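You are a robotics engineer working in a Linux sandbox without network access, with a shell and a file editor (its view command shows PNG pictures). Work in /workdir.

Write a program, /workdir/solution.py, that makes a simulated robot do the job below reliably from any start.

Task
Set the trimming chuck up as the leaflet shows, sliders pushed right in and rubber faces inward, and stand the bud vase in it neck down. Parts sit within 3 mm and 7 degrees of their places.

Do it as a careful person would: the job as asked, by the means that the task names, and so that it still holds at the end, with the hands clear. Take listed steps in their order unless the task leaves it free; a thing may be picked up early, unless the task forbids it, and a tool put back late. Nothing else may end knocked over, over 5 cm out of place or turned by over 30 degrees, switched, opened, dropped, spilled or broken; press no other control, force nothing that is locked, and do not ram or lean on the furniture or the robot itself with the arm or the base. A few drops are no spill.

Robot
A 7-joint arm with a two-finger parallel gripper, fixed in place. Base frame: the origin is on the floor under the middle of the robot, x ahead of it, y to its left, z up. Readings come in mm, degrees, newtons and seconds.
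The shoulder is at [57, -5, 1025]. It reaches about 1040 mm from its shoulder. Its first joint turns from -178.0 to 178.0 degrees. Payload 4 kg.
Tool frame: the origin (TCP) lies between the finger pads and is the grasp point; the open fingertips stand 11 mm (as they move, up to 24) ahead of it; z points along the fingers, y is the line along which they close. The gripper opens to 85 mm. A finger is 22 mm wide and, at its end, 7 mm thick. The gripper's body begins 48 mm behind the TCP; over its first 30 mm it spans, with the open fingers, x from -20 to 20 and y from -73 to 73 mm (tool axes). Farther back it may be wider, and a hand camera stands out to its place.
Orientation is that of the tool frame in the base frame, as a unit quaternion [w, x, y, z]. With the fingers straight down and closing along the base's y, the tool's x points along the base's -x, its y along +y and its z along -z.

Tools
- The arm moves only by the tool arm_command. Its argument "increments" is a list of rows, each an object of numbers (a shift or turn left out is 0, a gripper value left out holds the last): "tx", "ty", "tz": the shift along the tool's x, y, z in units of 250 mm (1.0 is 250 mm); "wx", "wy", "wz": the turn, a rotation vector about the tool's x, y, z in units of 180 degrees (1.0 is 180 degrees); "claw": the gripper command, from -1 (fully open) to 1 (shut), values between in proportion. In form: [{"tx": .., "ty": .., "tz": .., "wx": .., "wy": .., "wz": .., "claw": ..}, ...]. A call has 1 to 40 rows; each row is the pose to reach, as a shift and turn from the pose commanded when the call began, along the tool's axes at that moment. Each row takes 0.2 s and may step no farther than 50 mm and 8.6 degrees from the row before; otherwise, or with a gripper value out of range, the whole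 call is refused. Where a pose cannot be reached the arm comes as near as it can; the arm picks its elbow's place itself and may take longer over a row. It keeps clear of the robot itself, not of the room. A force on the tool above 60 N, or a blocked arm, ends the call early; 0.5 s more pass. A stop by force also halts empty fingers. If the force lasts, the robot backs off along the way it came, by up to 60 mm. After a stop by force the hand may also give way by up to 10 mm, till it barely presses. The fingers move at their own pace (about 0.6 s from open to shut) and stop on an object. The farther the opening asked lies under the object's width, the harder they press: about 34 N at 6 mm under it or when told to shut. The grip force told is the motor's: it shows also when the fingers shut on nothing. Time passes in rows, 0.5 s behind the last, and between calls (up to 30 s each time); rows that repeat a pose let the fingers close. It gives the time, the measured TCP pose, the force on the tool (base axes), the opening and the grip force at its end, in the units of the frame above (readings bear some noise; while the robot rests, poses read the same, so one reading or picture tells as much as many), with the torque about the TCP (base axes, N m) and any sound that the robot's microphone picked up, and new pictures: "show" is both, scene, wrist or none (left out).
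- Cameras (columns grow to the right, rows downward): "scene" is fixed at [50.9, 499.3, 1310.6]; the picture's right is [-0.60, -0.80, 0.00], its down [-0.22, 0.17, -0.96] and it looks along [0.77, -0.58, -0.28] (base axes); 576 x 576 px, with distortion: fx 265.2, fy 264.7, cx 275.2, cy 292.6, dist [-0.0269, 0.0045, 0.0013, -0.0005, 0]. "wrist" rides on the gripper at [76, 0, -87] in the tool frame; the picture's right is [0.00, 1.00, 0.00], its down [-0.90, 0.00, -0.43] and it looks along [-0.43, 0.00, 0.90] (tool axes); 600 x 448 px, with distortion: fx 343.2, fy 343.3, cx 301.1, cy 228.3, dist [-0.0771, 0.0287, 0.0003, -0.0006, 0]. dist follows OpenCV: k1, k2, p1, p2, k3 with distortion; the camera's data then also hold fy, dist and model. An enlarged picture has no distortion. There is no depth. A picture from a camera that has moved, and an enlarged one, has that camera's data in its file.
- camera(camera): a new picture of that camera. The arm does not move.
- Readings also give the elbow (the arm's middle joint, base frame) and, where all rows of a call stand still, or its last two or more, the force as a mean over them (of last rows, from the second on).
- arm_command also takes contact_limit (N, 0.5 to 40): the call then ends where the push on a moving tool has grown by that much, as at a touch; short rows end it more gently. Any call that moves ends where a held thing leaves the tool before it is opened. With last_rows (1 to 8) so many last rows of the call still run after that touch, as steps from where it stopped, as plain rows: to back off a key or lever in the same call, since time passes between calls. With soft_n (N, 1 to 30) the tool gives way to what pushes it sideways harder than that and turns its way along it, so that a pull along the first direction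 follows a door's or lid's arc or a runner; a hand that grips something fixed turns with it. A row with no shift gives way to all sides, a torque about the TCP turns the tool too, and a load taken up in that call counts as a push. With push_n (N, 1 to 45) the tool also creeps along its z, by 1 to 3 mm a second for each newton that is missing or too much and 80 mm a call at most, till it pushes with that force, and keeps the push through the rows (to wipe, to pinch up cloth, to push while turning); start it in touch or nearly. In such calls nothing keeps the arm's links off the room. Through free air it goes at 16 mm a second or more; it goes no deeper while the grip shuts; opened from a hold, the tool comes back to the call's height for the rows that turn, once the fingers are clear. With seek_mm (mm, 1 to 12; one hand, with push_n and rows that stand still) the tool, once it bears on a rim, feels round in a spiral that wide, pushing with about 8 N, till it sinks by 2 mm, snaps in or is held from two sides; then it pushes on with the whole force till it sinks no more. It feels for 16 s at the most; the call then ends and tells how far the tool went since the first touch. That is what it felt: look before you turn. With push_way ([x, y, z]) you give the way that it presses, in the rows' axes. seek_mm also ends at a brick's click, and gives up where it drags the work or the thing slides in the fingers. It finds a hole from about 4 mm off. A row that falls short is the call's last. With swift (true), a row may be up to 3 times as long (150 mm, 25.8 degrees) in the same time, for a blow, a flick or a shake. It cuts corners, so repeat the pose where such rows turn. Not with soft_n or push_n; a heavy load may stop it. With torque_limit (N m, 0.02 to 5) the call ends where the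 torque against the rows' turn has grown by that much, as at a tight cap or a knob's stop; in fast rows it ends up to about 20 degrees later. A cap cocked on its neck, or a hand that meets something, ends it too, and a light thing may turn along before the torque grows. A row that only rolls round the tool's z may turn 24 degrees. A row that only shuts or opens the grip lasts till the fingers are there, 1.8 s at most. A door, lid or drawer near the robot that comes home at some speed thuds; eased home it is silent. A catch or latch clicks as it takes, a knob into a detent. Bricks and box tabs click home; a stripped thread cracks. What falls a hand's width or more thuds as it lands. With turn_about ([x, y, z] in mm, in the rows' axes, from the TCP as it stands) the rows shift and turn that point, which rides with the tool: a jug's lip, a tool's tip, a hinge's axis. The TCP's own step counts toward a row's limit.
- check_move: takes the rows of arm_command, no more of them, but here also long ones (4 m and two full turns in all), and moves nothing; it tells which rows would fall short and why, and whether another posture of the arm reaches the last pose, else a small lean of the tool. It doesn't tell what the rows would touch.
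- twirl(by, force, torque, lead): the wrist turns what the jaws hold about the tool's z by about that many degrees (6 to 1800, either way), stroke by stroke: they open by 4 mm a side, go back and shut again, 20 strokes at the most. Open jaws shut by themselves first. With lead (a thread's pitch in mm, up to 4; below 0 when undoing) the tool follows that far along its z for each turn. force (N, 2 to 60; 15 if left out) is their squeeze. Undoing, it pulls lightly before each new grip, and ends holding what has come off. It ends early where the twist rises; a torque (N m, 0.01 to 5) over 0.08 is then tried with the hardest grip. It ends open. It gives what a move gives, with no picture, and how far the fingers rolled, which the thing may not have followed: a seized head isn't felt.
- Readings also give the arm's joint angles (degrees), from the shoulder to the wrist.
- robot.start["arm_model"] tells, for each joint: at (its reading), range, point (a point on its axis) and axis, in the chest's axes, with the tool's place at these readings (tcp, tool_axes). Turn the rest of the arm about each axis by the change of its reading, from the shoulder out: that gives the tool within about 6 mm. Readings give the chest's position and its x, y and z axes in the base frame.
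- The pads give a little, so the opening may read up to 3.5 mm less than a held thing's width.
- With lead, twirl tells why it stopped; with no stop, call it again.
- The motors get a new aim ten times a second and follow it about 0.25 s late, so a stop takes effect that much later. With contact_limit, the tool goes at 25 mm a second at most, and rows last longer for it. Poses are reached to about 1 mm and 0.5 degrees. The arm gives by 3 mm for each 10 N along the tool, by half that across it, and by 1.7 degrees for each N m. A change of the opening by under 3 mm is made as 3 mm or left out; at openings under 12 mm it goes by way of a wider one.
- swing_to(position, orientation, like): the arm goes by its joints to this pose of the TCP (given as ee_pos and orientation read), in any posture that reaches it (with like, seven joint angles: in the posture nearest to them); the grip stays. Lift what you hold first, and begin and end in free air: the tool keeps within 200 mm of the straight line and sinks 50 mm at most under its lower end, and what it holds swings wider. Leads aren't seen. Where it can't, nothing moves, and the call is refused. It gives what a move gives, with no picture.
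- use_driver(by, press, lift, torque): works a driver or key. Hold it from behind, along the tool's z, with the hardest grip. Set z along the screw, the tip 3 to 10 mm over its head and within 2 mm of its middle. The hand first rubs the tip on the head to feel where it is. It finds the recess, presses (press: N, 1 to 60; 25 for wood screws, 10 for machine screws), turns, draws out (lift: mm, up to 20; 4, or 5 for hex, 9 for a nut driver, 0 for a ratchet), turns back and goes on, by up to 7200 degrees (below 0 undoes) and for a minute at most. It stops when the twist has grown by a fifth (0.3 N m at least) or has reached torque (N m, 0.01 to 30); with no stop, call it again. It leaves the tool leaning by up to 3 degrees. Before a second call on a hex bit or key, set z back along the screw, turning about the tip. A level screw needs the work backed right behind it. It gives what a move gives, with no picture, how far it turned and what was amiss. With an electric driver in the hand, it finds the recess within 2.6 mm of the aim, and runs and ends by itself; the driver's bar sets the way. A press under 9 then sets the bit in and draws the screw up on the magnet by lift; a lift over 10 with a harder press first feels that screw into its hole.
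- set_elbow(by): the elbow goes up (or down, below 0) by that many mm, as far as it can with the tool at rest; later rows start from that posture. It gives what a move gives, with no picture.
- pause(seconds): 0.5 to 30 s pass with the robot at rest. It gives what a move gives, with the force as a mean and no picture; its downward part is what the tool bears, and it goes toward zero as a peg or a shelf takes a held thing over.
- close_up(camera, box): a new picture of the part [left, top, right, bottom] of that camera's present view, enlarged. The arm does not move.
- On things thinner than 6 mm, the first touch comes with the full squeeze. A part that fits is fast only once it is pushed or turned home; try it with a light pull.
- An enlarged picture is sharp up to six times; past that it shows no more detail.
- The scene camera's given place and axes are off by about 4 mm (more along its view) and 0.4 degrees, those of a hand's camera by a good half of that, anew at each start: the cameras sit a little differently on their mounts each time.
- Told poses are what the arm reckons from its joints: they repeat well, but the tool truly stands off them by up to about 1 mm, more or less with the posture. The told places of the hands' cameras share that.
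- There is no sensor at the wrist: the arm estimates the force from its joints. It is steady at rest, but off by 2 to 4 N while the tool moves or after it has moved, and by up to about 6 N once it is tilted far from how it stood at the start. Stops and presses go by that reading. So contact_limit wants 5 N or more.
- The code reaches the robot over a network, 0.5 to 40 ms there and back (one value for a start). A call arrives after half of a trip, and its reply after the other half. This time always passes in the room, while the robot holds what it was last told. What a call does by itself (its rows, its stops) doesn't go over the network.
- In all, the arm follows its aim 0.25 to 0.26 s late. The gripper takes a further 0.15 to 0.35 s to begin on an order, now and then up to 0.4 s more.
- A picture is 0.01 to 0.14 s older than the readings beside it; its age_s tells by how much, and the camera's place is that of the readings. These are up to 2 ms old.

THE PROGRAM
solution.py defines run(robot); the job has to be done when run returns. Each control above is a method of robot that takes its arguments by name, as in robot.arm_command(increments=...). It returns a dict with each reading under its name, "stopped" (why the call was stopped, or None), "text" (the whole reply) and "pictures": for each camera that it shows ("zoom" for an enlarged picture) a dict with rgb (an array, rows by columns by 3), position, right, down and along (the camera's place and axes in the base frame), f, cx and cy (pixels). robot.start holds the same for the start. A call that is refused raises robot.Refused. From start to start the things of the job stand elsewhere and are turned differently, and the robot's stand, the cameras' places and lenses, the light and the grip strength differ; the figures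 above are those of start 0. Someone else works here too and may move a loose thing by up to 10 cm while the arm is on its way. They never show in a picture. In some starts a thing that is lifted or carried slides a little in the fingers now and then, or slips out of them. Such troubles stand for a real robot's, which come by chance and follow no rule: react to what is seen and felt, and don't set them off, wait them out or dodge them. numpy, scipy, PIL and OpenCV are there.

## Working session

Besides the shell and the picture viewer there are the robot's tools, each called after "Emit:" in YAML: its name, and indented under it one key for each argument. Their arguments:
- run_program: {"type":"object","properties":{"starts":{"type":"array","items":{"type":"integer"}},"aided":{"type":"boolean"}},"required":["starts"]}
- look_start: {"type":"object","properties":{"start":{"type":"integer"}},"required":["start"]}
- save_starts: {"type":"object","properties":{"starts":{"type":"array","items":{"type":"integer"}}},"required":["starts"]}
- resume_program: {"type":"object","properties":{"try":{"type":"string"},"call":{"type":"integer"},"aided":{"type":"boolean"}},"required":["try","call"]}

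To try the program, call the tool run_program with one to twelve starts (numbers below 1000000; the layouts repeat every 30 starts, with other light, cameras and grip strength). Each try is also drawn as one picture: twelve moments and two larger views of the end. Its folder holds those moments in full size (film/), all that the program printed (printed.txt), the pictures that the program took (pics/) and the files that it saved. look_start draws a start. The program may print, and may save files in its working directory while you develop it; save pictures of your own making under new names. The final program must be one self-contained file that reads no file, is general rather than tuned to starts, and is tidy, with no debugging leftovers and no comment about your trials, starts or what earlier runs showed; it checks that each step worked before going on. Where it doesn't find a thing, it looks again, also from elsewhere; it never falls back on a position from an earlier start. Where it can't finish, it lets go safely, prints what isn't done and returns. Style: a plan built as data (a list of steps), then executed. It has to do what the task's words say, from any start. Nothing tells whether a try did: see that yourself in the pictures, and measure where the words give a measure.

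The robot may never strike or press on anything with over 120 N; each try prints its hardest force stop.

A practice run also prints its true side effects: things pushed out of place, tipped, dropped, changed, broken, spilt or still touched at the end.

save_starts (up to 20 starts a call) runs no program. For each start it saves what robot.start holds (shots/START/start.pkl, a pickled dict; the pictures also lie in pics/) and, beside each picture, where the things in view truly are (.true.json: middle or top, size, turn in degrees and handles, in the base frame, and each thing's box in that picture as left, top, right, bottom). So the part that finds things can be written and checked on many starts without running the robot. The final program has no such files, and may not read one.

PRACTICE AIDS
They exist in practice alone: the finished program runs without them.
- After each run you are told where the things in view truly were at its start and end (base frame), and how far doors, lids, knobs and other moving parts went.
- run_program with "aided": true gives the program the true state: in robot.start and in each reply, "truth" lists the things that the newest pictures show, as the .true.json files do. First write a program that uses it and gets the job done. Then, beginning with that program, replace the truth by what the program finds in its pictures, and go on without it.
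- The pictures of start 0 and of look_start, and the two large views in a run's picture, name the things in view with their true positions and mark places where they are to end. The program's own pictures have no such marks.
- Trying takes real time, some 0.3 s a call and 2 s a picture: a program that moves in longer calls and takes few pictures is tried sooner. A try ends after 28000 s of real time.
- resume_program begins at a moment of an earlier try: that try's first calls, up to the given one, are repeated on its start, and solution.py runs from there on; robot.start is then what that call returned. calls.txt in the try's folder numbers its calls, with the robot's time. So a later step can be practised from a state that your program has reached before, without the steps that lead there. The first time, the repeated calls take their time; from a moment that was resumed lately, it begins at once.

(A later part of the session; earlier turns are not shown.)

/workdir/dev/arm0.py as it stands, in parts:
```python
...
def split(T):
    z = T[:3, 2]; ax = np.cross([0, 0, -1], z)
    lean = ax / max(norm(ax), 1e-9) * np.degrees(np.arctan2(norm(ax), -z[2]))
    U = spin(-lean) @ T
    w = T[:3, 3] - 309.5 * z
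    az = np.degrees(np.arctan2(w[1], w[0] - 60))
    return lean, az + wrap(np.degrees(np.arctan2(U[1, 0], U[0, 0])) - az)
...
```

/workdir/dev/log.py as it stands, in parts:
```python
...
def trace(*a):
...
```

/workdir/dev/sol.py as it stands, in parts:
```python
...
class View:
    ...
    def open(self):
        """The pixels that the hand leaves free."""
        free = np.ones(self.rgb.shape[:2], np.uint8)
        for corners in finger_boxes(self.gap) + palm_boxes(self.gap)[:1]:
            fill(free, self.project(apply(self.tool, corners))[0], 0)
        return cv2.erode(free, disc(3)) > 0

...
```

```bash
cd /workdir; sed -n 262,312p dev/src/8_job.py; grep -v "fallen\|inspect\|closer" runs/042_start169/trace.txt | cut -c1-160 | sed -n '120,260p'
```

```text
        trace('hold' if lifted else 'ref', score, (best.middle - start.middle) @ pivot[:3, :3], rotvec(inv(tool) @ best.pose @ inv(self.held.pose))[1], best)
        self.held = Thing(start.shape, inv(tool) @ best.pose)
        if score < 0.45 or (lifted and start.shape is JAW and best_hold(SWUNG, (-11, 11))[0] > score + 0.12):
            raise Trouble(f'the {start.shape.name} does not sit well in the fingers')

    def look_at_plate(self):
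        """Measures the plate from where the hand is; gives the picture."""
        others = self.assembly() + ([self.carried()] if self.held else [])
        views = [self.arm.close_up(apply(self.plate.pose, CHUCK))]
        plate = Thing(PLATE, shift(z=self.level - self.plate.pose[2, 3]) @ self.plate.pose)
        plate = refine(views, plate, (4, 2, 1), others, (5, 5, 0.3, 0.01, 0.01, 3))
        score = support(views, PLATE, plate.pose, others)
        trace('plate', score, plate.middle - self.plate.middle, rotvec(inv(self.plate.pose) @ plate.pose)[2])
        if score < 0.5:
            raise Trouble('the plate is not where it was seen')
        self.plate = plate
        return views

    def confirm(self, shape, slot):
        """Checks that the part just let go is in its place: from here, and if in doubt from all sides."""
        self.fitted.pop((shape, slot), None)
        score, pose = self.measure(self.look_at_plate(), shape, slot)
        trace('confirm', slot, score, apply(inv(seat(shape, slot)) @ pose, shape.middle) - shape.middle, rotvec(inv(seat(shape, slot)) @ pose), self.on_plate(shape, pose))
        if score > 0.62 and seated(shape, slot, pose):
            self.fitted[shape, slot] = pose
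        else:
            self.inspect(self.views_of(apply(self.plate.pose, CHUCK), PLATE_VIEWS))
        if not self.in_place(shape, slot):
            raise Trouble(f'the {shape.name} is not seen in its place')

    # choosing

    def parks(self, space, shape, rests):
        """For one free patch of the table after another, the poses in which a part may be set down there."""
        for spot in space.parking(shape, self.bare, self.level, self.plate.middle):
            yield [Thing(shape, spot @ yaw @ rest) for rest in rests for yaw in yaws(12)]

    def placing_costs(self, space, goal, grasps):
        costs = space.sites(goal, grasps, VASE_HOVER if goal.shape is VASE else PLACE_HOVER)[0]
        if goal.shape is SLIDER:
            home = Thing(SLIDER, goal.pose @ shift(SLOT_HOME - SLOT_MOUTH))
            costs = np.maximum(costs, space.sites(home, grasps, PLACE_HOVER)[0])
        return costs

    def choose(self, parts, goal):
        """The best way to bring one of these parts to the goal, if need be by way of the table."""
        shape, grasps, space = goal.shape, grasps_of(goal.shape), self.space(parts[0] if len(parts) == 1 else None)
        own = np.array([grasp.cost for grasp in grasps])
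        picks = [self.space(part).sites(part, grasps, PICK_HOVER) for part in parts]
        taking = np.array([costs for costs, _ in picks]) + own
        direct = onward = self.placing_costs(space, goal, grasps)
565 STEP stand the vase neck down between the jaws
565 choose [813.6 -159.7 838.2] cost 0.60 5.22 width 56 lean 60.00 [437.5 197.5 792.5]
568 look 0.44 vase-true[233.0 -51.4 810.2] t39/90
568 TROUBLE the vase does not lie as it was seen
714 survey 739.49 plate-true[-0.6 -0.7 -0.0] t0/0 block-true[0.1 -1.0 -0.5] t0/0 jaw-true[-0.7 -1.0 0.6] t5/6 jaw-true[0.1 -0.4 -0.1] t5/5 jaw-true[-0.6 -0.6 0.
714 STEP stand the vase neck down between the jaws
714 choose [853.7 -145.5 793.0] cost 1.10 1.65 width 56 lean 30.00 None
717 look 0.33 vase-true[272.4 -37.1 765.0] t0/90
717 TROUBLE the vase does not lie as it was seen
860 survey 739.48 plate-true[-0.8 -0.5 -0.0] t0/0 block-true[-0.1 -0.7 -0.5] t0/0 jaw-true[-0.8 -0.9 0.8] t6/6 jaw-true[0.2 -0.5 -0.2] t5/5 jaw-true[-0.7 -0.5 0
860 STEP stand the vase neck down between the jaws
860 choose [827.7 -159.9 795.9] cost 1.68 1.05 width 56 lean 30.00 None
863 look 0.47 vase-true[250.3 -50.2 767.9] t0/90
863 TROUBLE the vase does not lie as it was seen
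1011 survey 739.48 plate-true[-0.7 -0.6 -0.0] t0/0 block-true[-0.1 -0.8 -0.5] t0/0 jaw-true[-0.8 -0.9 0.6] t5/6 jaw-true[0.1 -0.5 -0.0] t5/5 jaw-true[-0.7 -0.5 
1011 STEP stand the vase neck down between the jaws
1011 choose [769.6 126.6 765.8] cost 3.72 4.95 width 25 lean 90.00 [437.5 197.5 767.5]
1014 look 0.60 vase-true[189.6 236.3 737.8] t90/90
1017 TROUBLE the fingers met something on their way to the vase
1174 survey 739.48 plate-true[-0.6 -0.8 -0.0] t0/0 block-true[0.1 -0.6 -0.5] t0/0 jaw-true[-0.6 -1.0 0.9] t6/6 jaw-true[0.3 -0.6 -0.3] t5/5 jaw-true[-0.5 -0.7 0
1174 STEP stand the vase neck down between the jaws
1174 choose [778.3 128.3 766.4] cost 3.58 5.88 width 25 lean 105.00 [437.5 197.5 767.5]
1178 look 0.61 vase-true[197.9 236.4 738.3] t90/90
1181 TROUBLE the fingers met something on their way to the vase
1325 survey 739.48 plate-true[-0.6 -0.6 -0.0] t0/0 block-true[-0.0 -0.7 -0.5] t0/0 jaw-true[-0.8 -0.8 0.8] t5/6 jaw-true[0.1 -0.4 -0.1] t5/5 jaw-true[-0.6 -0.5 
1325 STEP stand the vase neck down between the jaws
1325 choose [883.0 -139.8 793.4] cost 1.10 1.65 width 56 lean 30.00 None
1328 look 0.49 vase-true[302.3 -30.7 765.4] t0/90
1328 TROUBLE the vase does not lie as it was seen
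1481 survey 739.48 plate-true[-0.8 -0.7 -0.0] t0/0 block@[424.8 -206.7 751.5] jaw-true[-0.8 -1.0 1.1] t6/6 jaw-true[0.0 -0.6 0.1] t5/5 jaw-true[-0.6 -0.7 0.3] t
1481 STEP stand the vase neck down between the jaws
1481 way out inf None None
1481 TROUBLE the vase cannot be reached
1633 survey 739.48 plate-true[-0.7 -0.7 -0.0] t0/0 block@[425.0 -206.6 751.5] jaw-true[-0.7 -0.9 0.8] t5/6 jaw-true[0.1 -0.5 -0.1] t5/5 jaw-true[-0.5 -0.6 0.2] 
1633 STEP stand the vase neck down between the jaws
1633 choose [799.7 121.4 768.1] cost 4.38 5.88 width 25 lean 105.00 [437.5 197.5 767.5]
1636 look 0.60 vase-true[219.8 230.0 740.1] t90/90
1639 TROUBLE the fingers met something on their way to the vase
1662 survey 739.48 plate-true[-0.6 -0.7 -0.0] t0/0 block-true[-0.2 -0.8 -0.5] t0/0 jaw-true[-0.6 -1.0 0.7] t6/6 jaw-true[0.2 -0.5 -0.1] t5/5 jaw-true[-0.5 -0.5 
1662 STEP stand the vase neck down between the jaws
1662 way out inf None None
1662 TROUBLE the vase cannot be reached
1813 survey 739.48 plate-true[-0.7 -0.8 -0.0] t0/0 block@[424.8 -206.6 751.5] jaw-true[-0.8 -1.1 0.9] t5/6 jaw-true[0.1 -0.7 0.2] t5/5 jaw-true[-0.6 -0.7 0.3] t
1813 STEP stand the vase neck down between the jaws
1813 choose [800.2 131.0 768.5] cost 4.05 4.95 width 25 lean 90.00 [437.5 197.5 767.5]
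1816 look 0.64 vase-true[219.1 240.6 740.5] t90/90
1819 TROUBLE the fingers met something on their way to the vase
1846 survey 739.48 plate-true[-0.7 -0.7 -0.0] t0/0 block-true[0.2 -0.9 -0.5] t0/0 jaw-true[-0.8 -1.1 0.8] t6/6 jaw-true[0.1 -0.6 0.0] t5/5 jaw-true[-0.7 -0.7 0.
1846 STEP stand the vase neck down between the jaws
1846 way out inf None None
1846 TROUBLE the vase cannot be reached
1996 survey 739.48 plate-true[-0.7 -0.5 -0.0] t0/0 block@[424.9 -206.5 751.5] jaw-true[-0.8 -0.9 0.8] t6/6 jaw-true[0.1 -0.5 0.1] t4/5 jaw-true[-0.6 -0.5 0.3] t
1996 STEP stand the vase neck down between the jaws
1996 choose [805.1 130.9 768.0] cost 3.42 5.36 width 25 lean 90.00 [437.5 197.5 767.5]
1999 look 0.51 vase-true[224.5 241.2 740.1] t90/90
1999 TROUBLE the vase does not lie as it was seen
2148 survey 739.48 plate-true[-0.8 -0.6 -0.0] t0/0 block@[424.9 -206.6 751.5] jaw-true[-0.8 -0.8 0.9] t6/6 jaw-true[0.0 -0.5 -0.1] t5/5 jaw-true[-0.6 -0.5 0.2] 
2148 STEP stand the vase neck down between the jaws
2148 choose [803.1 125.9 767.7] cost 3.33 5.32 width 25 lean 105.00 [437.5 197.5 767.5]
2151 look 0.55 vase-true[224.6 236.7 739.6] t90/90
2154 TROUBLE the fingers met something on their way to the vase
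2300 survey 739.48 plate-true[-0.6 -0.6 -0.0] t0/0 block@[425.0 -206.6 751.5] jaw-true[-0.6 -1.0 0.6] t6/6 jaw-true[0.2 -0.5 -0.3] t5/5 jaw-true[-0.5 -0.6 -0.1]
2300 STEP stand the vase neck down between the jaws
2300 choose [809.7 129.3 769.4] cost 4.09 4.95 width 25 lean 90.00 [440.0 200.0 767.5]
2303 look 0.59 vase-true[230.4 237.4 741.3] t90/90
2306 TROUBLE the fingers met something on their way to the vase
2453 survey 739.48 plate-true[-0.8 -0.6 -0.0] t0/0 block@[424.8 -206.7 751.5] jaw-true[-0.9 -1.0 1.0] t6/6 jaw-true[-0.0 -0.6 0.1] t4/5 jaw-true[-0.7 -0.6 0.4] 
2453 STEP stand the vase neck down between the jaws
2453 choose [821.4 128.4 768.0] cost 4.38 5.88 width 25 lean 105.00 [437.5 197.5 767.5]
2456 look 0.58 vase-true[241.4 236.4 740.0] t90/90
2459 TROUBLE the fingers met something on their way to the vase
2611 survey 739.48 plate-true[-0.6 -0.7 -0.0] t0/0 block@[424.8 -206.6 751.5] jaw-true[-0.6 -1.0 0.7] t6/6 jaw-true[0.2 -0.5 -0.0] t5/5 jaw-true[-0.5 -0.7 -0.0]
2611 STEP stand the vase neck down between the jaws
2611 choose [830.4 129.1 766.0] cost 4.48 4.95 width 25 lean 90.00 [437.5 197.5 767.5]
2614 look 0.59 vase-true[251.5 239.2 738.0] t90/90
2617 TROUBLE the fingers met something on their way to the vase
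2643 survey 739.48 plate-true[-0.9 -0.7 -0.0] t0/0 block-true[0.1 -0.8 -0.5] t0/0 jaw-true[-0.9 -1.0 0.5] t5/6 jaw-true[0.1 -0.4 -0.5] t5/5 jaw-true[-0.8 -0.5 -
2643 STEP stand the vase neck down between the jaws
2643 way out inf None None
2643 TROUBLE the vase cannot be reached
2795 survey 739.48 plate-true[-0.8 -0.8 -0.0] t0/0 block@[425.0 -206.6 751.5] jaw-true[-0.8 -1.1 0.8] t6/6 jaw-true[0.1 -0.7 -0.4] t5/5 jaw-true[-0.5 -0.6 0.2] 
2795 STEP stand the vase neck down between the jaws
2795 choose [836.8 131.6 768.9] cost 3.31 5.36 width 25 lean 90.00 [437.5 197.5 767.5]
2798 look 0.54 vase-true[257.7 239.7 740.9] t90/90
2798 TROUBLE the vase does not lie as it was seen
2946 survey 739.48 plate-true[-0.7 -0.8 -0.0] t0/0 block@[424.8 -206.6 751.5] jaw-true[-0.8 -1.1 0.8] t6/6 jaw-true[0.1 -0.7 0.0] t5/5 jaw-true[-0.7 -0.6 0.1] t
2946 STEP stand the vase neck down between the jaws
2946 choose [840.1 132.0 767.0] cost 4.24 5.32 width 25 lean 105.00 [437.5 197.5 767.5]
2949 look 0.54 vase-true[262.8 242.8 738.9] t90/90
2949 TROUBLE the vase does not lie as it was seen
2977 survey 739.48 plate-true[-0.7 -0.7 -0.0] t0/0 block-true[0.0 -0.6 -0.5] t0/0 jaw-true[-0.8 -1.0 0.6] t6/6 jaw-true[0.1 -0.5 -0.2] t5/5 jaw-true[-0.7 -0.6 -
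2977 STEP stand the vase neck down between the jaws
2977 way out inf None None
2977 TROUBLE the vase cannot be reached
3128 survey 739.48 plate-true[-0.6 -0.8 -0.0] t0/0 block@[424.9 -206.7 751.5] jaw-true[-0.7 -1.3 0.7] t5/6 jaw-true[0.3 -0.8 0.1] t5/5 jaw-true[-0.6 -0.8 -0.0] 
3128 STEP stand the vase neck down between the jaws
3128 choose [890.8 -31.3 817.4] cost 1.05 5.25 width 56 lean 90.00 [437.5 197.5 767.5]
3131 look 0.51 vase-true[313.3 79.1 789.4] t50/90
3131 TROUBLE the vase does not lie as it was seen
3285 survey 739.48 plate-true[-0.8 -0.7 -0.0] t0/0 block@[424.8 -206.6 751.5] jaw-true[-0.8 -1.0 0.8] t6/6 jaw-true[0.0 -0.6 0.0] t5/5 jaw-true[-0.7 -0.6 0.2] t
3285 STEP stand the vase neck down between the jaws
3285 choose [839.2 144.3 766.5] cost 3.50 4.95 width 25 lean 90.00 [437.5 197.5 767.5]
3288 look 0.61 vase-true[260.7 254.1 738.6] t90/90
3291 TROUBLE the fingers met something on their way to the vase
3445 survey 739.49 plate-true[-0.8 -0.7 -0.0] t0/0 block@[424.9 -206.5 751.5] jaw-true[-0.9 -0.9 0.9] t5/6 jaw-true[0.0 -0.6 -0.1] t5/5 jaw-true[-0.6 -0.6 0.2] 
3445 STEP stand the vase neck down between the jaws
3445 choose [856.9 139.7 769.1] cost 4.03 5.88 width 25 lean 105.00 [437.5 197.5 767.5]
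3448 look 0.56 vase-true[277.9 248.1 741.1] t90/90
3451 TROUBLE the fingers met something on their way to the vase
3601 survey 739.49 plate-true[-0.7 -0.7 -0.0] t0/0 block@[425.1 -206.4 751.5] jaw-true[-0.8 -1.1 0.5] t6/6 jaw-true[0.1 -0.6 -0.3] t5/5 jaw-true[-0.7 -0.7 -0.2]
3601 STEP stand the vase neck down between the jaws
3601 choose [868.2 136.4 768.0] cost 4.04 5.32 width 25 lean 105.00 [437.5 197.5 767.5]
3604 look 0.54 vase-true[291.0 245.6 740.0] t90/90
3604 TROUBLE the vase does not lie as it was seen
3759 survey 739.49 plate-true[-0.8 -0.5 -0.0] t0/0 block@[424.9 -206.6 751.5] jaw-true[-0.9 -0.9 0.6] t5/6 jaw-true[0.0 -0.4 -0.0] t5/5 jaw-true[-0.8 -0.4 0.0] 
3759 STEP stand the vase neck down between the jaws
3759 choose [866.7 147.4 766.2] cost 3.45 5.36 width 25 lean 90.00 [437.5 197.5 767.5]
3762 look 0.59 vase-true[288.6 255.7 738.2] t90/90
3765 TROUBLE the fingers met something on their way to the vase
3915 survey 739.49 plate-true[-0.8 -0.6 -0.0] t0/0 block@[424.8 -206.6 751.5] jaw-true[-0.8 -0.9 0.5] t6/6 jaw-true[0.1 -0.4 -0.3] t5/5 jaw-true[-0.7 -0.5 -0.2]
3915 STEP stand the vase neck down between the jaws
3915 choose [879.8 147.0 766.5] cost 3.92 4.95 width 25 lean 90.00 [437.5 197.5 767.5]
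3918 look 0.61 vase-true[299.7 255.8 738.5] t90/90
3921 TROUBLE the fingers met something on their way to the vase
4020 survey 739.49 plate-true[-0.7 -0.8 -0.0] t0/0 block-true[-0.4 -0.5 -0.5] t0/0 jaw-true[-0.7 -1.1 0.4] t6/6 jaw-true[0.1 -0.5 -0.4] t5/5 jaw-true[-0.7 -0.7 
4020 STEP stand the vase neck down between the jaws
4020 TROUBLE no loose vase is in sight
```

```bash
cd /workdir; ls runs/042_start169 | head -20; ls runs/042_start169/film | head -20; tail -40 runs/042_start169/printed.txt | cut -c1-200
```

```text
calls.txt
cases.pkl
film
film.png
log.pkl
pics
printed.txt
solution.py
states.pkl
trace.txt
00_0s.png
01_115s.png
02_553s.png
03_1135s.png
04_1803s.png
05_3499s.png
06_4323s.png
07_5930s.png
08_7301s.png
09_9001s.png
10_12277s.png
11_13010s.png
Trouble: practice drop 1 of a jaw.
Trouble: practice drop 2 of a vase.
Trouble: the vase does not lie as it was seen.
Trouble: the vase does not lie as it was seen.
Trouble: the vase does not lie as it was seen.
Trouble: the vase does not lie as it was seen.
Trouble: the fingers met something on their way to the vase.
Trouble: the fingers met something on their way to the vase.
Trouble: the vase does not lie as it was seen.
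Trouble: the vase cannot be reached.
Trouble: the fingers met something on their way to the vase.
Trouble: the vase cannot be reached.
Trouble: the fingers met something on their way to the vase.
Trouble: the vase cannot be reached.
Trouble: the vase does not lie as it was seen.
Trouble: the fingers met something on their way to the vase.
Trouble: the fingers met something on their way to the vase.
Trouble: the fingers met something on their way to the vase.
Trouble: the fingers met something on their way to the vase.
Trouble: the vase cannot be reached.
Trouble: the vase does not lie as it was seen.
Trouble: the vase does not lie as it was seen.
Trouble: the vase cannot be reached.
Trouble: the vase does not lie as it was seen.
Trouble: the fingers met something on their way to the vase.
Trouble: the fingers met something on their way to the vase.
Trouble: the vase does not lie as it was seen.
Trouble: the fingers met something on their way to the vase.
Trouble: the fingers met something on their way to the vase.
Trouble: no loose vase is in sight.
Not done: stand the vase neck down between the jaws
```

View /workdir/runs/042_start169/film.png

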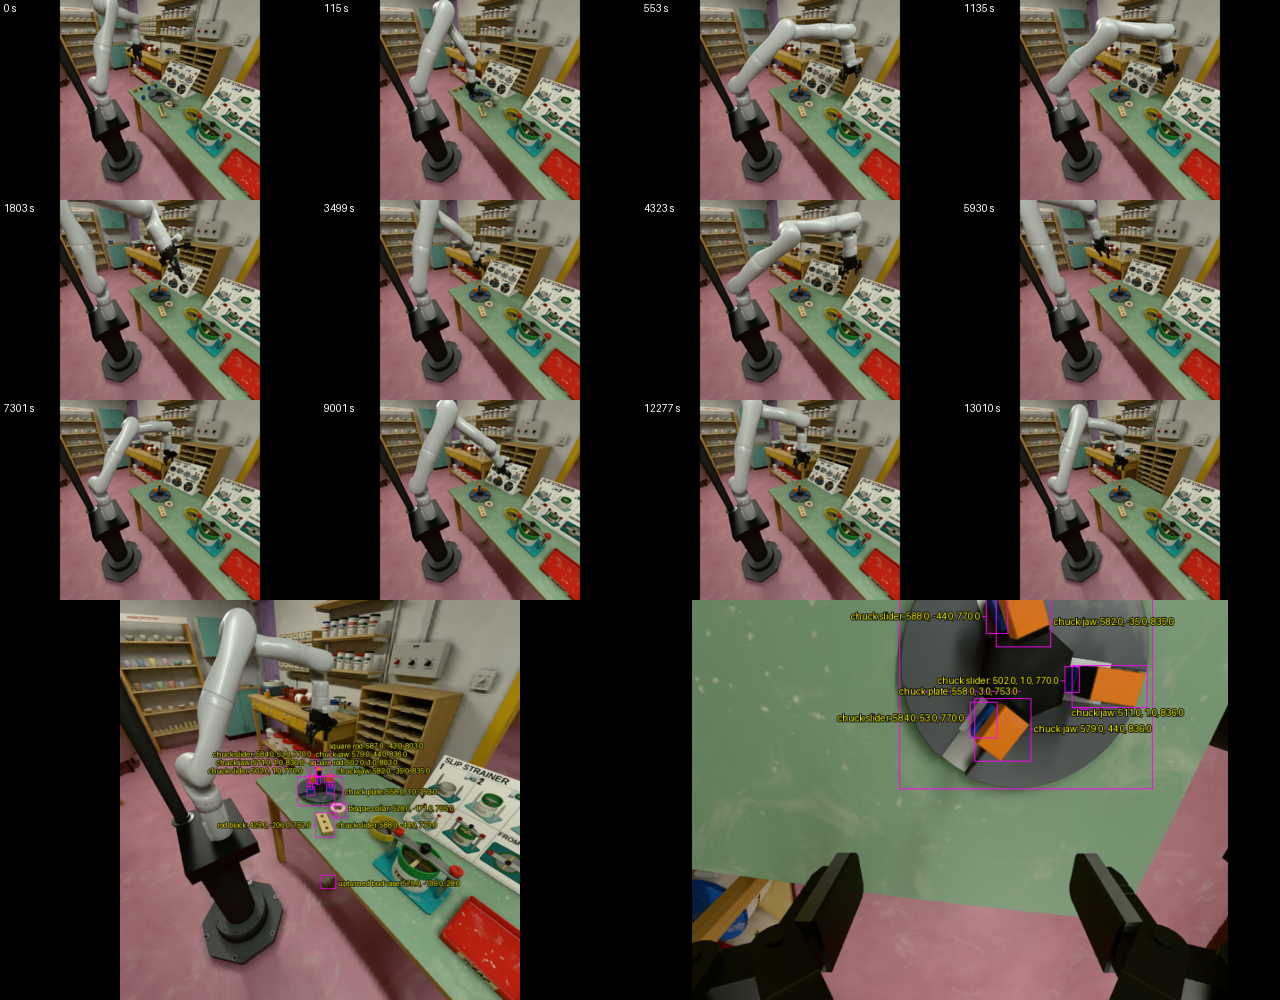

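```bash
cd /workdir; python3 - <<'E'
import re,glob,collections
import numpy as np
T=collections.defaultdict(list);F=collections.defaultdict(list)
for f in sorted(glob.glob('runs/0[34]*_start*/trace.txt')):
    if int(f[5:8])<33: continue
    for l in open(f):
        m=re.match(r'\s*(\d+) closer (\d) ([\d.-]+) (\w+)-true\[([^\]]*)\]',l)
        if m:
            d=np.linalg.norm([float(x) for x in m[5].split()])
            (T if d<8 else F)[m[4]].append((float(m[3]),f[5:17],int(m[1]),round(d)))
        m=re.match(r'\s*(\d+) closer (\d) ([\d.-]+) (\w+)@',l)
        if m: F[m[4]].append((float(m[3]),f[5:17],int(m[1]),-1))
for k in T:
    print(k,'true n',len(T[k]),sorted(T[k])[:8])
    print(k,'false n',len(F[k]),sorted(F[k])[::-1][:10])
E
```

```text
slider true n 36 [(0.77, '042_start171', 104, 3), (0.79, '041_start164', 206, 1), (0.83, '041_start164', 341, 2), (0.83, '041_start165', 211, 1), (0.84, '035_start139', 70, 1), (0.85, '036_start142', 66, 1), (0.85, '041_start160', 190, 2), (0.85, '041_start165', 156, 1)]
slider false n 8 [(0.59, '042_start173', 724, 10), (0.58, '042_start173', 649, 10), (0.58, '042_start173', 642, 10), (0.57, '042_start173', 717, 10), (0.54, '042_start173', 635, 10), (0.54, '042_start173', 629, 10), (0.53, '042_start173', 704, 10), (0.5, '042_start173', 710, 10)]
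rod true n 23 [(0.55, '042_start173', 276, 4), (0.57, '042_start173', 282, 3), (0.58, '035_start139', 266, 1), (0.59, '035_start139', 219, 1), (0.59, '035_start139', 226, 1), (0.59, '042_start173', 204, 5), (0.6, '035_start139', 272, 1), (0.61, '042_start173', 263, 5)]
rod false n 20 [(0.61, '042_start173', 224, 9), (0.52, '033_start127', 198, 376), (0.48, '035_start139', 233, 76), (0.46, '035_start139', 279, 73), (0.46, '035_start139', 212, 65), (0.46, '033_start127', 205, 365), (0.45, '042_start173', 288, 37), (0.45, '035_start139', 259, 65), (0.45, '033_start127', 226, 292), (0.42, '042_start173', 230, 39)]
vase true n 23 [(0.73, '042_start171', 322, 3), (0.73, '042_start171', 410, 3), (0.74, '042_start171', 417, 2), (0.75, '042_start171', 329, 2), (0.75, '042_start171', 343, 2), (0.77, '042_start171', 480, 1), (0.78, '033_start129', 285, 2), (0.79, '033_start129', 248, 2)]
vase false n 387 [(0.63, '042_start169', 2576, 815), (0.62, '042_start169', 3568, 832), (0.62, '042_start169', 3497, 832), (0.62, '042_start169', 3412, 825), (0.62, '042_start169', 3406, 830), (0.62, '042_start169', 3347, 827), (0.62, '042_start169', 2335, 932), (0.62, '042_start169', 2194, 810), (0.62, '042_start169', 2115, 808), (0.62, '042_start169', 2108, 808)]
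jaw true n 21 [(0.83, '040_start209', 130, 2), (0.84, '036_start148', 239, 1), (0.84, '040_start209', 164, 1), (0.84, '042_start169', 211, 1), (0.84, '042_start173', 611, 2), (0.85, '042_start173', 617, 2), (0.85, '042_start173', 623, 2), (0.85, '042_start173', 692, 1)]
jaw false n 0 []
```

```bash
cd /workdir; cat dev/src/4_finders.py
```

```text
# -------------------------------------------------------------------------------------- finding

CELL, GRID_CORNER, GRID_SIZE = 2.5, np.array([50.0, -600.0]), (440, 580)      # a raster seen from above
CELL_PLACES = GRID_CORNER + CELL * np.stack(np.meshgrid(*map(np.arange, GRID_SIZE)), -1)
LEAFLET_SLOPE = 2.0


def cells(points):
    return (np.asarray(points)[..., :2] - GRID_CORNER) / CELL


def peak_place(merit):
    return CELL_PLACES[np.unravel_index(merit.argmax(), merit.shape)]


def from_above(views, masks, height, slope=(0, 0)):
    """For each cell of a plane: the share of the views in which it is masked, and their count."""
    total, seen = np.zeros(GRID_SIZE[::-1], np.float32), np.zeros(GRID_SIZE[::-1], np.float32)
    plane = np.array([(CELL, 0, GRID_CORNER[0]), (0, CELL, GRID_CORNER[1]), (*slope, height), (0, 0, 1)])
    for view, mask in zip(views, masks):
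        for layer, image in ((total, mask & view.open), (seen, view.open)):
            layer += cv2.warpPerspective(image.astype(np.float32), view.onto(plane), GRID_SIZE,
                                         flags=cv2.INTER_LINEAR | cv2.WARP_INVERSE_MAP)
    return total / np.maximum(seen, 0.5), seen


def colour_from_above(views, colour, height):
    return from_above(views, [view.masks[colour] for view in views], height)[0]


def ring_mean(image, inner, outer):
    span = np.arange(-int(outer / CELL), int(outer / CELL) + 1) * CELL
    radius = np.hypot(*np.meshgrid(span, span))
    kernel = ((radius >= inner) & (radius <= outer)).astype(np.float32)
    return cv2.filter2D(image, -1, kernel / kernel.sum(), borderType=cv2.BORDER_CONSTANT)


def find_plate(views, levels):
    """The plate, a disc with a dark hub, on a table at about one of the levels; None if it isn't seen."""
    best = (0, None)
    for level in levels:
        green, dark = (colour_from_above(views, colour, level + HUB_TOP) for colour in ('green', 'dark'))
        likeness = (np.minimum(ring_mean(green, 120, 136), 0.7) * 2 - 2 * ring_mean(green * (1 - dark), 45, 110)
                    + ring_mean(dark, 0, 38) - ring_mean(dark, 48, 110))
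        if likeness.max() > best[0]:
            best = likeness.max(), shift(*peak_place(likeness), level)
    if best[0] < 1:
        return None
    spread = (20, 20, 20 if len(levels) > 1 else 0.01, 0.01, 0.01, 20)
    fits = [refine(views, Thing(PLATE, best[1] @ turn(z=yaw)), (9, 5, 3), spread=spread) for yaw in range(0, 120, 15)]
    plate = refine(views, max(fits, key=lambda fit: support(views, PLATE, fit.pose)), (3, 2), spread=spread)
    return plate if support(views, PLATE, plate.pose) > 0.3 else None


def calibrate(views, plate):
    """Corrects the camera's mount from views of the plate from several sides; returns the plate."""
    def placed(x, k):
        eye = views[k].pose
        return (eye @ inv(twist(x[4:10])) @ shift(*x[10 + 3 * k:13 + 3 * k]) @ inv(eye)
                @ plate.pose @ shift(*x[:3]) @ turn(z=x[3]))

    x = align(views, PLATE, placed, [20] * 4 + [1.5] * 3 + [0.2] * 3 + [0.3] * 3 * len(views), (6, 4, 2, 1.5, 1))
    views[0].camera.offset = views[0].camera.offset @ twist(x[4:10])
    return Thing(PLATE, plate.pose @ shift(*x[:3]) @ turn(z=x[3]))


def table_top(views, plate):
    """The cells in which bare table is seen, and those of the whole top with what stands on it."""
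    share, seen = from_above(views, [view.masks['green'] for view in views], plate.pose[2, 3])
    bare = cv2.morphologyEx((share * seen > 0.6).astype(np.uint8), cv2.MORPH_OPEN, disc(4))
    top = bare.copy()
    fill(top, cells(apply(plate.pose, PLATE.corners)), 1)
    labels, _ = ndimage.label(top)
    top = (labels == labels[tuple(cells(plate.middle).astype(int)[::-1])]).astype(np.uint8)
    top = ndimage.binary_fill_holes(cv2.morphologyEx(top, cv2.MORPH_CLOSE, disc(40 / CELL)))
    return (bare > 0) & top, top


def climb(views, thing, ignored, rest=None):
    """Shifts and turns a thing till its silhouette agrees best; one that lies in a rest keeps to it."""
    best = overlap(views, thing, ignored), thing
    axes, pivot = (range(6), shift(*thing.shape.middle)) if rest is None else ((0, 1, 5), inv(rest))
    for size, axis, sign in product((4, 4, 2, 1), axes, (1, -1)):
        move = pivot @ twist(sign * size * np.diag((1, 1, 1, 2.5, 2.5, 2.5))[axis]) @ inv(pivot)
        for _ in range(4):
            moved = Thing(thing.shape, best[1].pose @ move)
            score = overlap(views, moved, ignored)
            if score <= best[0]:
                break
            best = score, moved
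    return best


def facing(views, point):
    """The views that have the point in free sight."""
    chosen = []
    for view in views:
        pixel = view.project(point[None])[0][0].round().astype(int)
        if (pixel > 5).all() and (pixel < view.size - 5).all() and view.open[pixel[1], pixel[0]]:
            chosen.append(view)
    return chosen


def screens(views, others):
    """For each view, the pixels taken up by things that may hide or mimic the one sought."""
    return [view.cover([other for other in others if other.shape not in (PLATE, BLOCK)]) > 0 for view in views]


def likeness(views, thing, others, ignored=None):
    """How well the pictures bear out that the thing is there, from 0 to 1; a rod is told by its edges alone."""
    edges = support(views, thing.shape, thing.pose, others)
    return edges if thing.shape is ROD else (edges + 2 * overlap(views, thing, ignored or screens(views, others))) / 3


def best_fit(views, guesses, others, ignored, spread):
    """Of scored guesses, the one that fits best once refined, with its new score."""
    best = 0, None
    for score, thing in guesses:
        if score > max(score for score, _ in guesses) - 0.12:
            thing = refine(views, thing, (3, 1.5), others, spread)
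            best = max(best, (likeness(views, thing, others, ignored), thing), key=lambda pair: pair[0])
    return best


def at_rest(views, shape, spot, rest, others):
    """The best pose of a shape that lies flat in this rest, at about the spot; with its score."""
    ignored = screens(views, others)
    things = [Thing(shape, shift(*spot) @ yaw @ rest) for yaw in yaws(1 if shape is VASE and rest is shape.rests[0] else 24)]
    scores = np.array([overlap(views, thing, ignored) for thing in things])
    peaks = np.flatnonzero((scores >= np.roll(scores, 1)) & (scores >= np.roll(scores, -1)) & (scores > 0.1))
    guesses = [climb(views, things[k], ignored, rest) for k in sorted(peaks, key=lambda k: -scores[k])[:4]]
    return best_fit(views, guesses, others, ignored, (20, 20, 5, 0.01, 0.01, 20) if shape is VASE else ON_TOP)


def anyhow(views, shape, spot, others):
    """The best pose of a shape that leans or lies in any way with its middle at about the spot; with its score."""
    ignored, into = screens(views, others), shift(*-shape.middle)
    things = [Thing(shape, frame(turned, spot) @ into) for turned in Rotation.random(250, random_state=0).as_matrix()]
    things.sort(key=lambda thing: -overlap(views, thing, ignored))
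    guesses = [climb(views, thing, ignored) for thing in things[:5]]
    centred = max(guesses, key=lambda pair: pair[0])[1].pose @ inv(into)
    turns = Rotation.create_group('O').as_matrix() if shape in (SLIDER, JAW) else [np.eye(3), turn(x=180)[:3, :3]]
    guesses = [climb(views, Thing(shape, centred @ frame(turned) @ into), ignored) for turned in turns]
    return best_fit(views, guesses, others, ignored, ANYHOW)


def spots(views, shape, heights, region, others, count):
    """The places over the region where the shape's colour gathers, the likeliest first."""
    masks = [view.masks[shape.colour] & ~screen for view, screen in zip(views, screens(views, others))]
    blur = max(0.3 * np.ptp(shape.corners, axis=0).min(), 6) / CELL
    shares = (from_above(views, masks, height)[0] for height in heights)
    merits = np.array([cv2.GaussianBlur(share, (0, 0), blur) - ring_mean(share, shape.radius + 5, shape.radius + 20)
                       for share in shares])
    merit = merits.max(0)
    peaks = np.argwhere((merit == ndimage.maximum_filter(merit, int(30 / CELL))) & (merit > 0.2) & region)
    return [np.r_[CELL_PLACES[row, column], heights[merits[:, row, column].argmax()]]
            for row, column in sorted(peaks, key=lambda peak: -merit[tuple(peak)])[:count]]


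def distinct(scored, count, least):
    """The best of some scored things, each place once."""
    found = []
    for score, thing in sorted(scored, key=lambda pair: -pair[0]):
        if score > least and all(norm(thing.middle - other.middle) > 0.8 * thing.shape.radius for other in found):
            found.append(thing)
    return found[:count]


def right_way_up(views, thing, others):
    """A jaw looks much the same upside down: gives it so turned that its socket is where views of its ends show it."""
    if thing.shape is not JAW:
        return thing
    sights = [apply(inv(thing.pose), view.pose[:3, 3]) - JAW.middle for view in views]
    views = [view for view, sight in zip(views, sights) if abs(sight[2]) > 0.4 * norm(sight)]
    flipped = Thing(JAW, thing.pose @ shift(z=28) @ turn(x=180))
    return max(thing, flipped, key=lambda jaw: np.dot(sightings(views, JAW_SOCKET, jaw.pose, others), (1, -0.27)))


def find_standing(views, shape, count, level, region, others):
    """Up to count things of a shape that stand on the table; unless the fit is very good, none may fit better lying."""
    scored = []
    for spot in spots(views, shape, [level + 0.7 * shape.corners[:, 2].max()], region, others, count + 3):
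        fits = (at_rest(facing(views, spot), shape, np.r_[spot[:2], level], rest, others) for rest in shape.rests)
        score, thing = next(fits)
        if score > 0.85 or (score > 0.68 and all(other < score + 0.03 for other, _ in fits)):
            scored.append((score, right_way_up(views, thing, others)))
    return distinct(scored, count, 0.73 if shape is SLIDER else 0)


def guess_fallen(views, shape, count, plate, region, others):
    """For each of some likely spots, the best first: how a fallen thing may lie there, and how freely."""
    views, level, found = [view for view in views if shape.colour in view.masks], plate.pose[2, 3], []
    low, high = (spots(views, shape, level + np.arange(*band, 8), region, others, count) for band in ((6, 54), (54, 130)))
    for spot in low + high:
        near = sorted(facing(views, spot), key=lambda view: view.project(spot[None])[1][0])[:6]
        out = norm(spot[:2] - plate.middle[:2])
        under = HUB_TOP if out < 40 else PLATE_TOP if out < PLATE_RADIUS else 0
        scored = [(*at_rest(near, shape, np.r_[spot[:2], level + under], rest, others), ON_TOP) for rest in shape.rests]
        scored.append((*anyhow(near, shape, spot, others), ANYHOW))
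        trace('fallen', shape.name, spot, *[x for pair in scored for x in pair[:2] if x])
        best = max(score for score, _, _ in scored)
        found.append((best, [(thing, spread) for score, thing, spread in scored if score > max(0.3, best - 0.3)]))
    return [guesses for _, guesses in sorted(found, key=lambda pair: -pair[0]) if guesses]


def face_up(thing):
    """A lying rod rolled so that a side faces up: its sides mirror the table, so pictures hardly tell."""
    lying = thing.shape is ROD and abs(thing.pose[2, 2]) < 0.95
    return Thing(ROD, thing.pose @ turn(z=heading(thing.pose[2, :2]))) if lying else thing


def rods_along_edges(views, spot, others):
    """Rods laid along the lines in space that straight edges of two views have in common, the likeliest first."""
    rods, sights = [], [(view.pose[:3, 3], view.straight_edges()) for view in views]
    for (eye, edges), (other_eye, other_edges) in permutations(sights, 2):
        for rays, normal in product(edges, np.cross(other_edges[:, 0], other_edges[:, 1])):
            ends = eye + rays * ((other_eye - eye) @ normal / (rays @ normal + 1e-12))[:, None]
            if 55 < norm(ends[1] - ends[0]) < 80 and norm(ends.mean(0) - spot) < 45:
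                slant = np.degrees(np.arccos((ends[1, 2] - ends[0, 2]) / norm(ends[1] - ends[0])))
                line = shift(*ends.mean(0)) @ turn(z=heading(ends[1] - ends[0])) @ turn(y=slant)
                rods += [Thing(ROD, line @ shift(x, y, -35)) for x, y in rectangle(5, 5)]
    rods = [rod for rod in rods if not clashes(rod, others)]
    return sorted(rods, key=lambda rod: -support(views, ROD, rod.pose, others))


def clashes(thing, others):
    """Whether the core of a thing lies inside one of the others."""
    core = apply(thing.pose, thing.shape.middle + 0.6 * (thing.shape.points - thing.shape.middle))
    return any(((apply(inv(other.pose), core) @ planes[:, :3].T + planes[:, 3]).max(1) < -0.5).any()
               for other in others for planes in other.shape.solids)


def belief(views, thing, others):
    """The likeness, less where the thing is out of sight, clashes with others, or lies on a pattern full of edges."""
    seen = np.mean([view.shows(apply(thing.pose, thing.shape.corners)) for view in views])
    pattern = max(0.0, support(views, thing.shape, thing.pose @ shift(2.5, 2.5, 2.5), others) - 0.5)
    return ((2 * likeness(views, thing, others) + likeness(views, thing, [])) / 3 * seen ** 0.5
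            - pattern - 0.3 * clashes(thing, others))


def closest_fit(views, guesses, others):
    """The pose that fits close views best, sought round some guesses; to lie flat is likelier than to lean."""
    scored, dice = [], np.random.default_rng(0)

    def settle(guess, spread, reaches):
        fit = face_up(refine(views, face_up(guess), reaches, others, spread))
        scored.append((belief(views, fit, others) - 0.05 * (spread is ANYHOW), fit, spread))
        scored.sort(key=lambda entry: -entry[0])

    for guess, spread in guesses:
        settle(guess, spread, (5, 3, 1.5, 1))
    if scored[0][1].shape is ROD:
        for rod in rods_along_edges(views, scored[0][1].middle, others)[:10]:
            settle(rod, ANYHOW, (3, 1.5, 1))
    for k in range(60):
        if scored[0][0] > 0.85 or scored[0][1].shape is ROD:
            break
        _, thing, spread = scored[dice.integers(min(len(scored), 4))]
        spread = ANYHOW if k % 3 == 2 else spread
        jolt = twist(dice.normal(size=6) * spread * (0.45, 0.45, 0.45, 0.8, 0.8, 0.8))
        settle(Thing(thing.shape, shift(*thing.middle) @ jolt @ shift(*-thing.middle) @ thing.pose), spread, (8, 5, 3, 1.5, 1))
    return scored[0][0], right_way_up(views, scored[0][1], others)


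def leaflet_heights(views, level, top, known):
    """How high the leaflets rise: they stand at the edge of the free table and lean away from it."""
    heights = np.zeros(top.shape, np.float32)
    papers = [view.masks['pale'] & (cv2.dilate(view.cover(known), disc(3)) == 0) for view in views]
    pale = ((from_above(views, papers, level)[0] > 0.5) & ~top).astype(np.uint8)
    pale = cv2.morphologyEx(cv2.morphologyEx(pale, cv2.MORPH_OPEN, disc(2)), cv2.MORPH_CLOSE, disc(8))
    columns, rows = np.meshgrid(*map(np.arange, GRID_SIZE))
    beside = cv2.dilate(top.astype(np.uint8), disc(6))
    for outline in cv2.findContours(pale, cv2.RETR_EXTERNAL, cv2.CHAIN_APPROX_SIMPLE)[0]:
        hull = cv2.convexHull(outline)
        if cv2.contourArea(hull) * CELL ** 2 < 5000:
            continue
        corners = cv2.approxPolyDP(hull, 2.0, True)[:, 0].astype(float)
        feet = []
        for a, b in zip(corners, np.roll(corners, -1, 0)):
            inward = (b - a)[::-1] * (1, -1) / norm(b - a)
            inward *= np.sign(inward @ (corners.mean(0) - a))
            away = (a + b) / 2 - cells(SHOULDER)
            touch = beside[tuple(np.linspace(a, b, 20).astype(int).T[::-1])].mean()
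            feet.append((norm(b - a) * touch * max(0.0, inward @ away / norm(away)) ** 2, a, inward))
        merit, a, inward = max(feet, key=lambda foot: foot[0])
        if merit > 10:
            area = np.zeros(top.shape, np.uint8)
            fill(area, corners, 1)
            behind, along = (((columns - a[0]) * x + (rows - a[1]) * y) * CELL for x, y in (inward, inward[::-1] * (1, -1)))
            sheet = from_above(views, papers, level + LEAFLET_SLOPE * behind[0, 0], LEAFLET_SLOPE * CELL * inward)[0] > 0.5
            span = along[(cv2.morphologyEx(area * sheet, cv2.MORPH_OPEN, disc(1)) > 0) & (behind < 60)]
            if len(span):
                inside = (along > span.min() - 4) & (along < span.max() + 4) & (behind > -4) & (behind < 200)
                heights = np.maximum(heights, inside * np.clip(12 + LEAFLET_SLOPE * behind, 0, 280))
    return heights.astype(np.float32)


def other_heights(views, close, level, top, known):
    """How high the things that are not part of the job may be: as far as no view sees past them."""
    clear = [view.masks['green'] | (cv2.dilate(view.cover(known), disc(3)) > 0) for view in views]
    clear += [view.masks['green'] for view in close]
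    standing = np.zeros(top.shape, np.uint8)
    fill(standing, np.argwhere(top)[:, ::-1].astype(float), 1)
    heights = np.zeros(top.shape, np.float32)
    for height in range(5, 170, 10):
        share, seen = from_above([*views, *close], clear, level + height)
        standing &= (share * seen < 0.6) & (seen > 0.5)
        standing = cv2.morphologyEx(standing, cv2.MORPH_OPEN, disc(1 if height > 5 else 2))
        heights[standing > 0] = height + 10
    return heights
```

```bash
cd /workdir; python3 - <<'E'
import re,glob
out=[]
for f in sorted(glob.glob('runs/0[34]*_start*/trace.txt')):
    if int(f[5:8])<33: continue
    step=None;n=0;mx=0;tot=0;mstep=None
    for l in open(f):
        if ' STEP ' in l:
            s=l.split('STEP')[1].strip()
            if s!=step: n=0
            step=s
        if 'TROUBLE' in l:
            n+=1;tot+=1
            if n>mx: mx=n;mstep=step
    done='Done' in open(f.replace('trace','printed')).read()
    if mx>2: out.append((f[5:17],mx,tot,done,mstep))
for o in out: print(o)
E
python3 dev/ev2.py 042 2>&1 | tail -30; python3 dev/v1.py 042 2>&1 | tail -30
```

```text
('033_start127', 3, 3, True, 'stand a rod in slider 3')
('033_start129', 4, 4, True, 'stand the vase neck down between the jaws')
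('033_start131', 11, 11, False, 'put a jaw on rod 3, rubber face inward')
('041_start160', 4, 4, True, 'push slider 1 right in')
('041_start161', 4, 5, True, 'push slider 1 right in')
('041_start164', 4, 6, True, 'push slider 1 right in')
('041_start165', 4, 5, True, 'push slider 1 right in')
('042_start169', 29, 30, False, 'stand the vase neck down between the jaws')
('042_start171', 6, 7, True, 'stand the vase neck down between the jaws')
('042_start173', 3, 7, True, 'stand a rod in slider 2')
slider true mean [ 0.23 -0.13 -0.2   0.  ] sd [0.4  0.59 0.   0.  ] | seen mean [ 0.3  -0.01  0.02  0.03  0.11  0.18] sd [0.54 0.42 0.13 0.07 0.27 0.81]
rod true mean [-0.25 -0.18 -0.2   1.17] sd [0.56 0.7  0.   0.62] | seen mean [ 0.07  0.06  0.   -0.05  0.05 -0.05] sd [0.33 0.47 0.   0.47 0.36 0.24]
jaw true mean [-1.29 -0.1  -0.28  4.5 ] sd [0.63 0.73 0.28 0.71] | seen mean [-0.89 -0.13  0.3  -0.1  -4.08 -0.1 ] sd [0.5  0.67 0.31 0.58 0.43 1.19]
vase true mean [ -0.    -0.   -99.    11.25] sd [ 28.49  28.49 261.93  29.76] | seen mean [-0.    0.    0.61 -0.1  -0.2   0.  ] sd [0.49 0.49 0.57 0.19 0.31 0.  ]
jaw seen norms [1.14 1.26 1.4  1.44 1.45 1.45 1.49 1.64 1.67 1.71 1.89 1.99  nan  nan  nan] true [1.2  1.49 1.51 1.54 1.58 1.58 1.61 1.99 2.01 2.07 2.07 2.14 2.15 2.18 3.29] 24
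042_start169 0 true s [-0.24  0.54] r [-1.62  0.22  3.  ] j [-3.06  0.22 -1.2   6.  ] v [106.11 -41.54] | seen s [nan nan] r [nan nan] j [nan nan nan nan nan nan] v [nan nan]
042_start168 lean  0 final [0.1 0.4] confirm [0.2 0.3] lowered [-0.9  0. ] hold ['0.1', '-0.1', '0.1', '0.02'] ref ['0.4', '0.1'] F [0.8 0.6] roll -0.1
042_start170 lean  0 final [-0.1 -0.2] confirm [-0.2 -0. ] lowered [-0.9  0.1] hold ['0.1', '0.8', '-0.1', '-0.01'] ref ['-0.1', '-0.6'] F [-0.3  0.6] roll 0.0
042_start171 lean 30 final [ 0.5 -1. ] confirm [0.2 0.1] lowered [-0.2  0.1] hold ['-0.1', '0.8', '-0.4', '0.01'] ref ['-0.2', '-1.3'] F [ 3.5 -2.4] roll -0.2
042_start172 lean 45 final [-0.   0.7] confirm [0.6 0.6] lowered [-0.3  0.2] hold ['0.5', '-0.2', '-3.1', '-0.02'] ref ['-2.3', '0.5'] F [ 2.  -3.1] roll 0.0
042_start173 lean  0 final [-0.2 -0.3] confirm [-0.2  0. ] lowered [-0.3 -0.2] hold ['-0.4', '0.4', '-0.8', '0.09'] ref ['0.3', '0.2'] F [1.1 0.5] roll 0.2
042_start174 lean  0 final [-0.3  1. ] confirm [0.  0.7] lowered [-0.3 -0. ] hold ['-0.3', '0.4', '-0.1', '0.07'] ref ['1.2', '1.0'] F [3.  0.5] roll -0.2
042_start175 lean 15 final [-0.5 -0.1] confirm [-0.3 -0.3] lowered [-0.8  0.1] hold ['-0.0', '-0.2', '0.3', '0.04'] ref ['0.7', '0.4'] F [0.  0.1] roll 0.1
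[-0.08  0.08  0.03  0.2  -0.52  0.04 -0.01  0.27 -0.59  0.    0.04] [0.29 0.62 0.29 0.32 0.31 0.12 0.27 0.41 1.08 1.04 0.71]
[[ 1.   -0.51  0.49  0.14  0.29  0.22  0.16  0.39 -0.18 -0.36 -0.76]
 [-0.51  1.    0.35  0.73 -0.07 -0.05  0.23 -0.54 -0.26 -0.02  0.88]]
```

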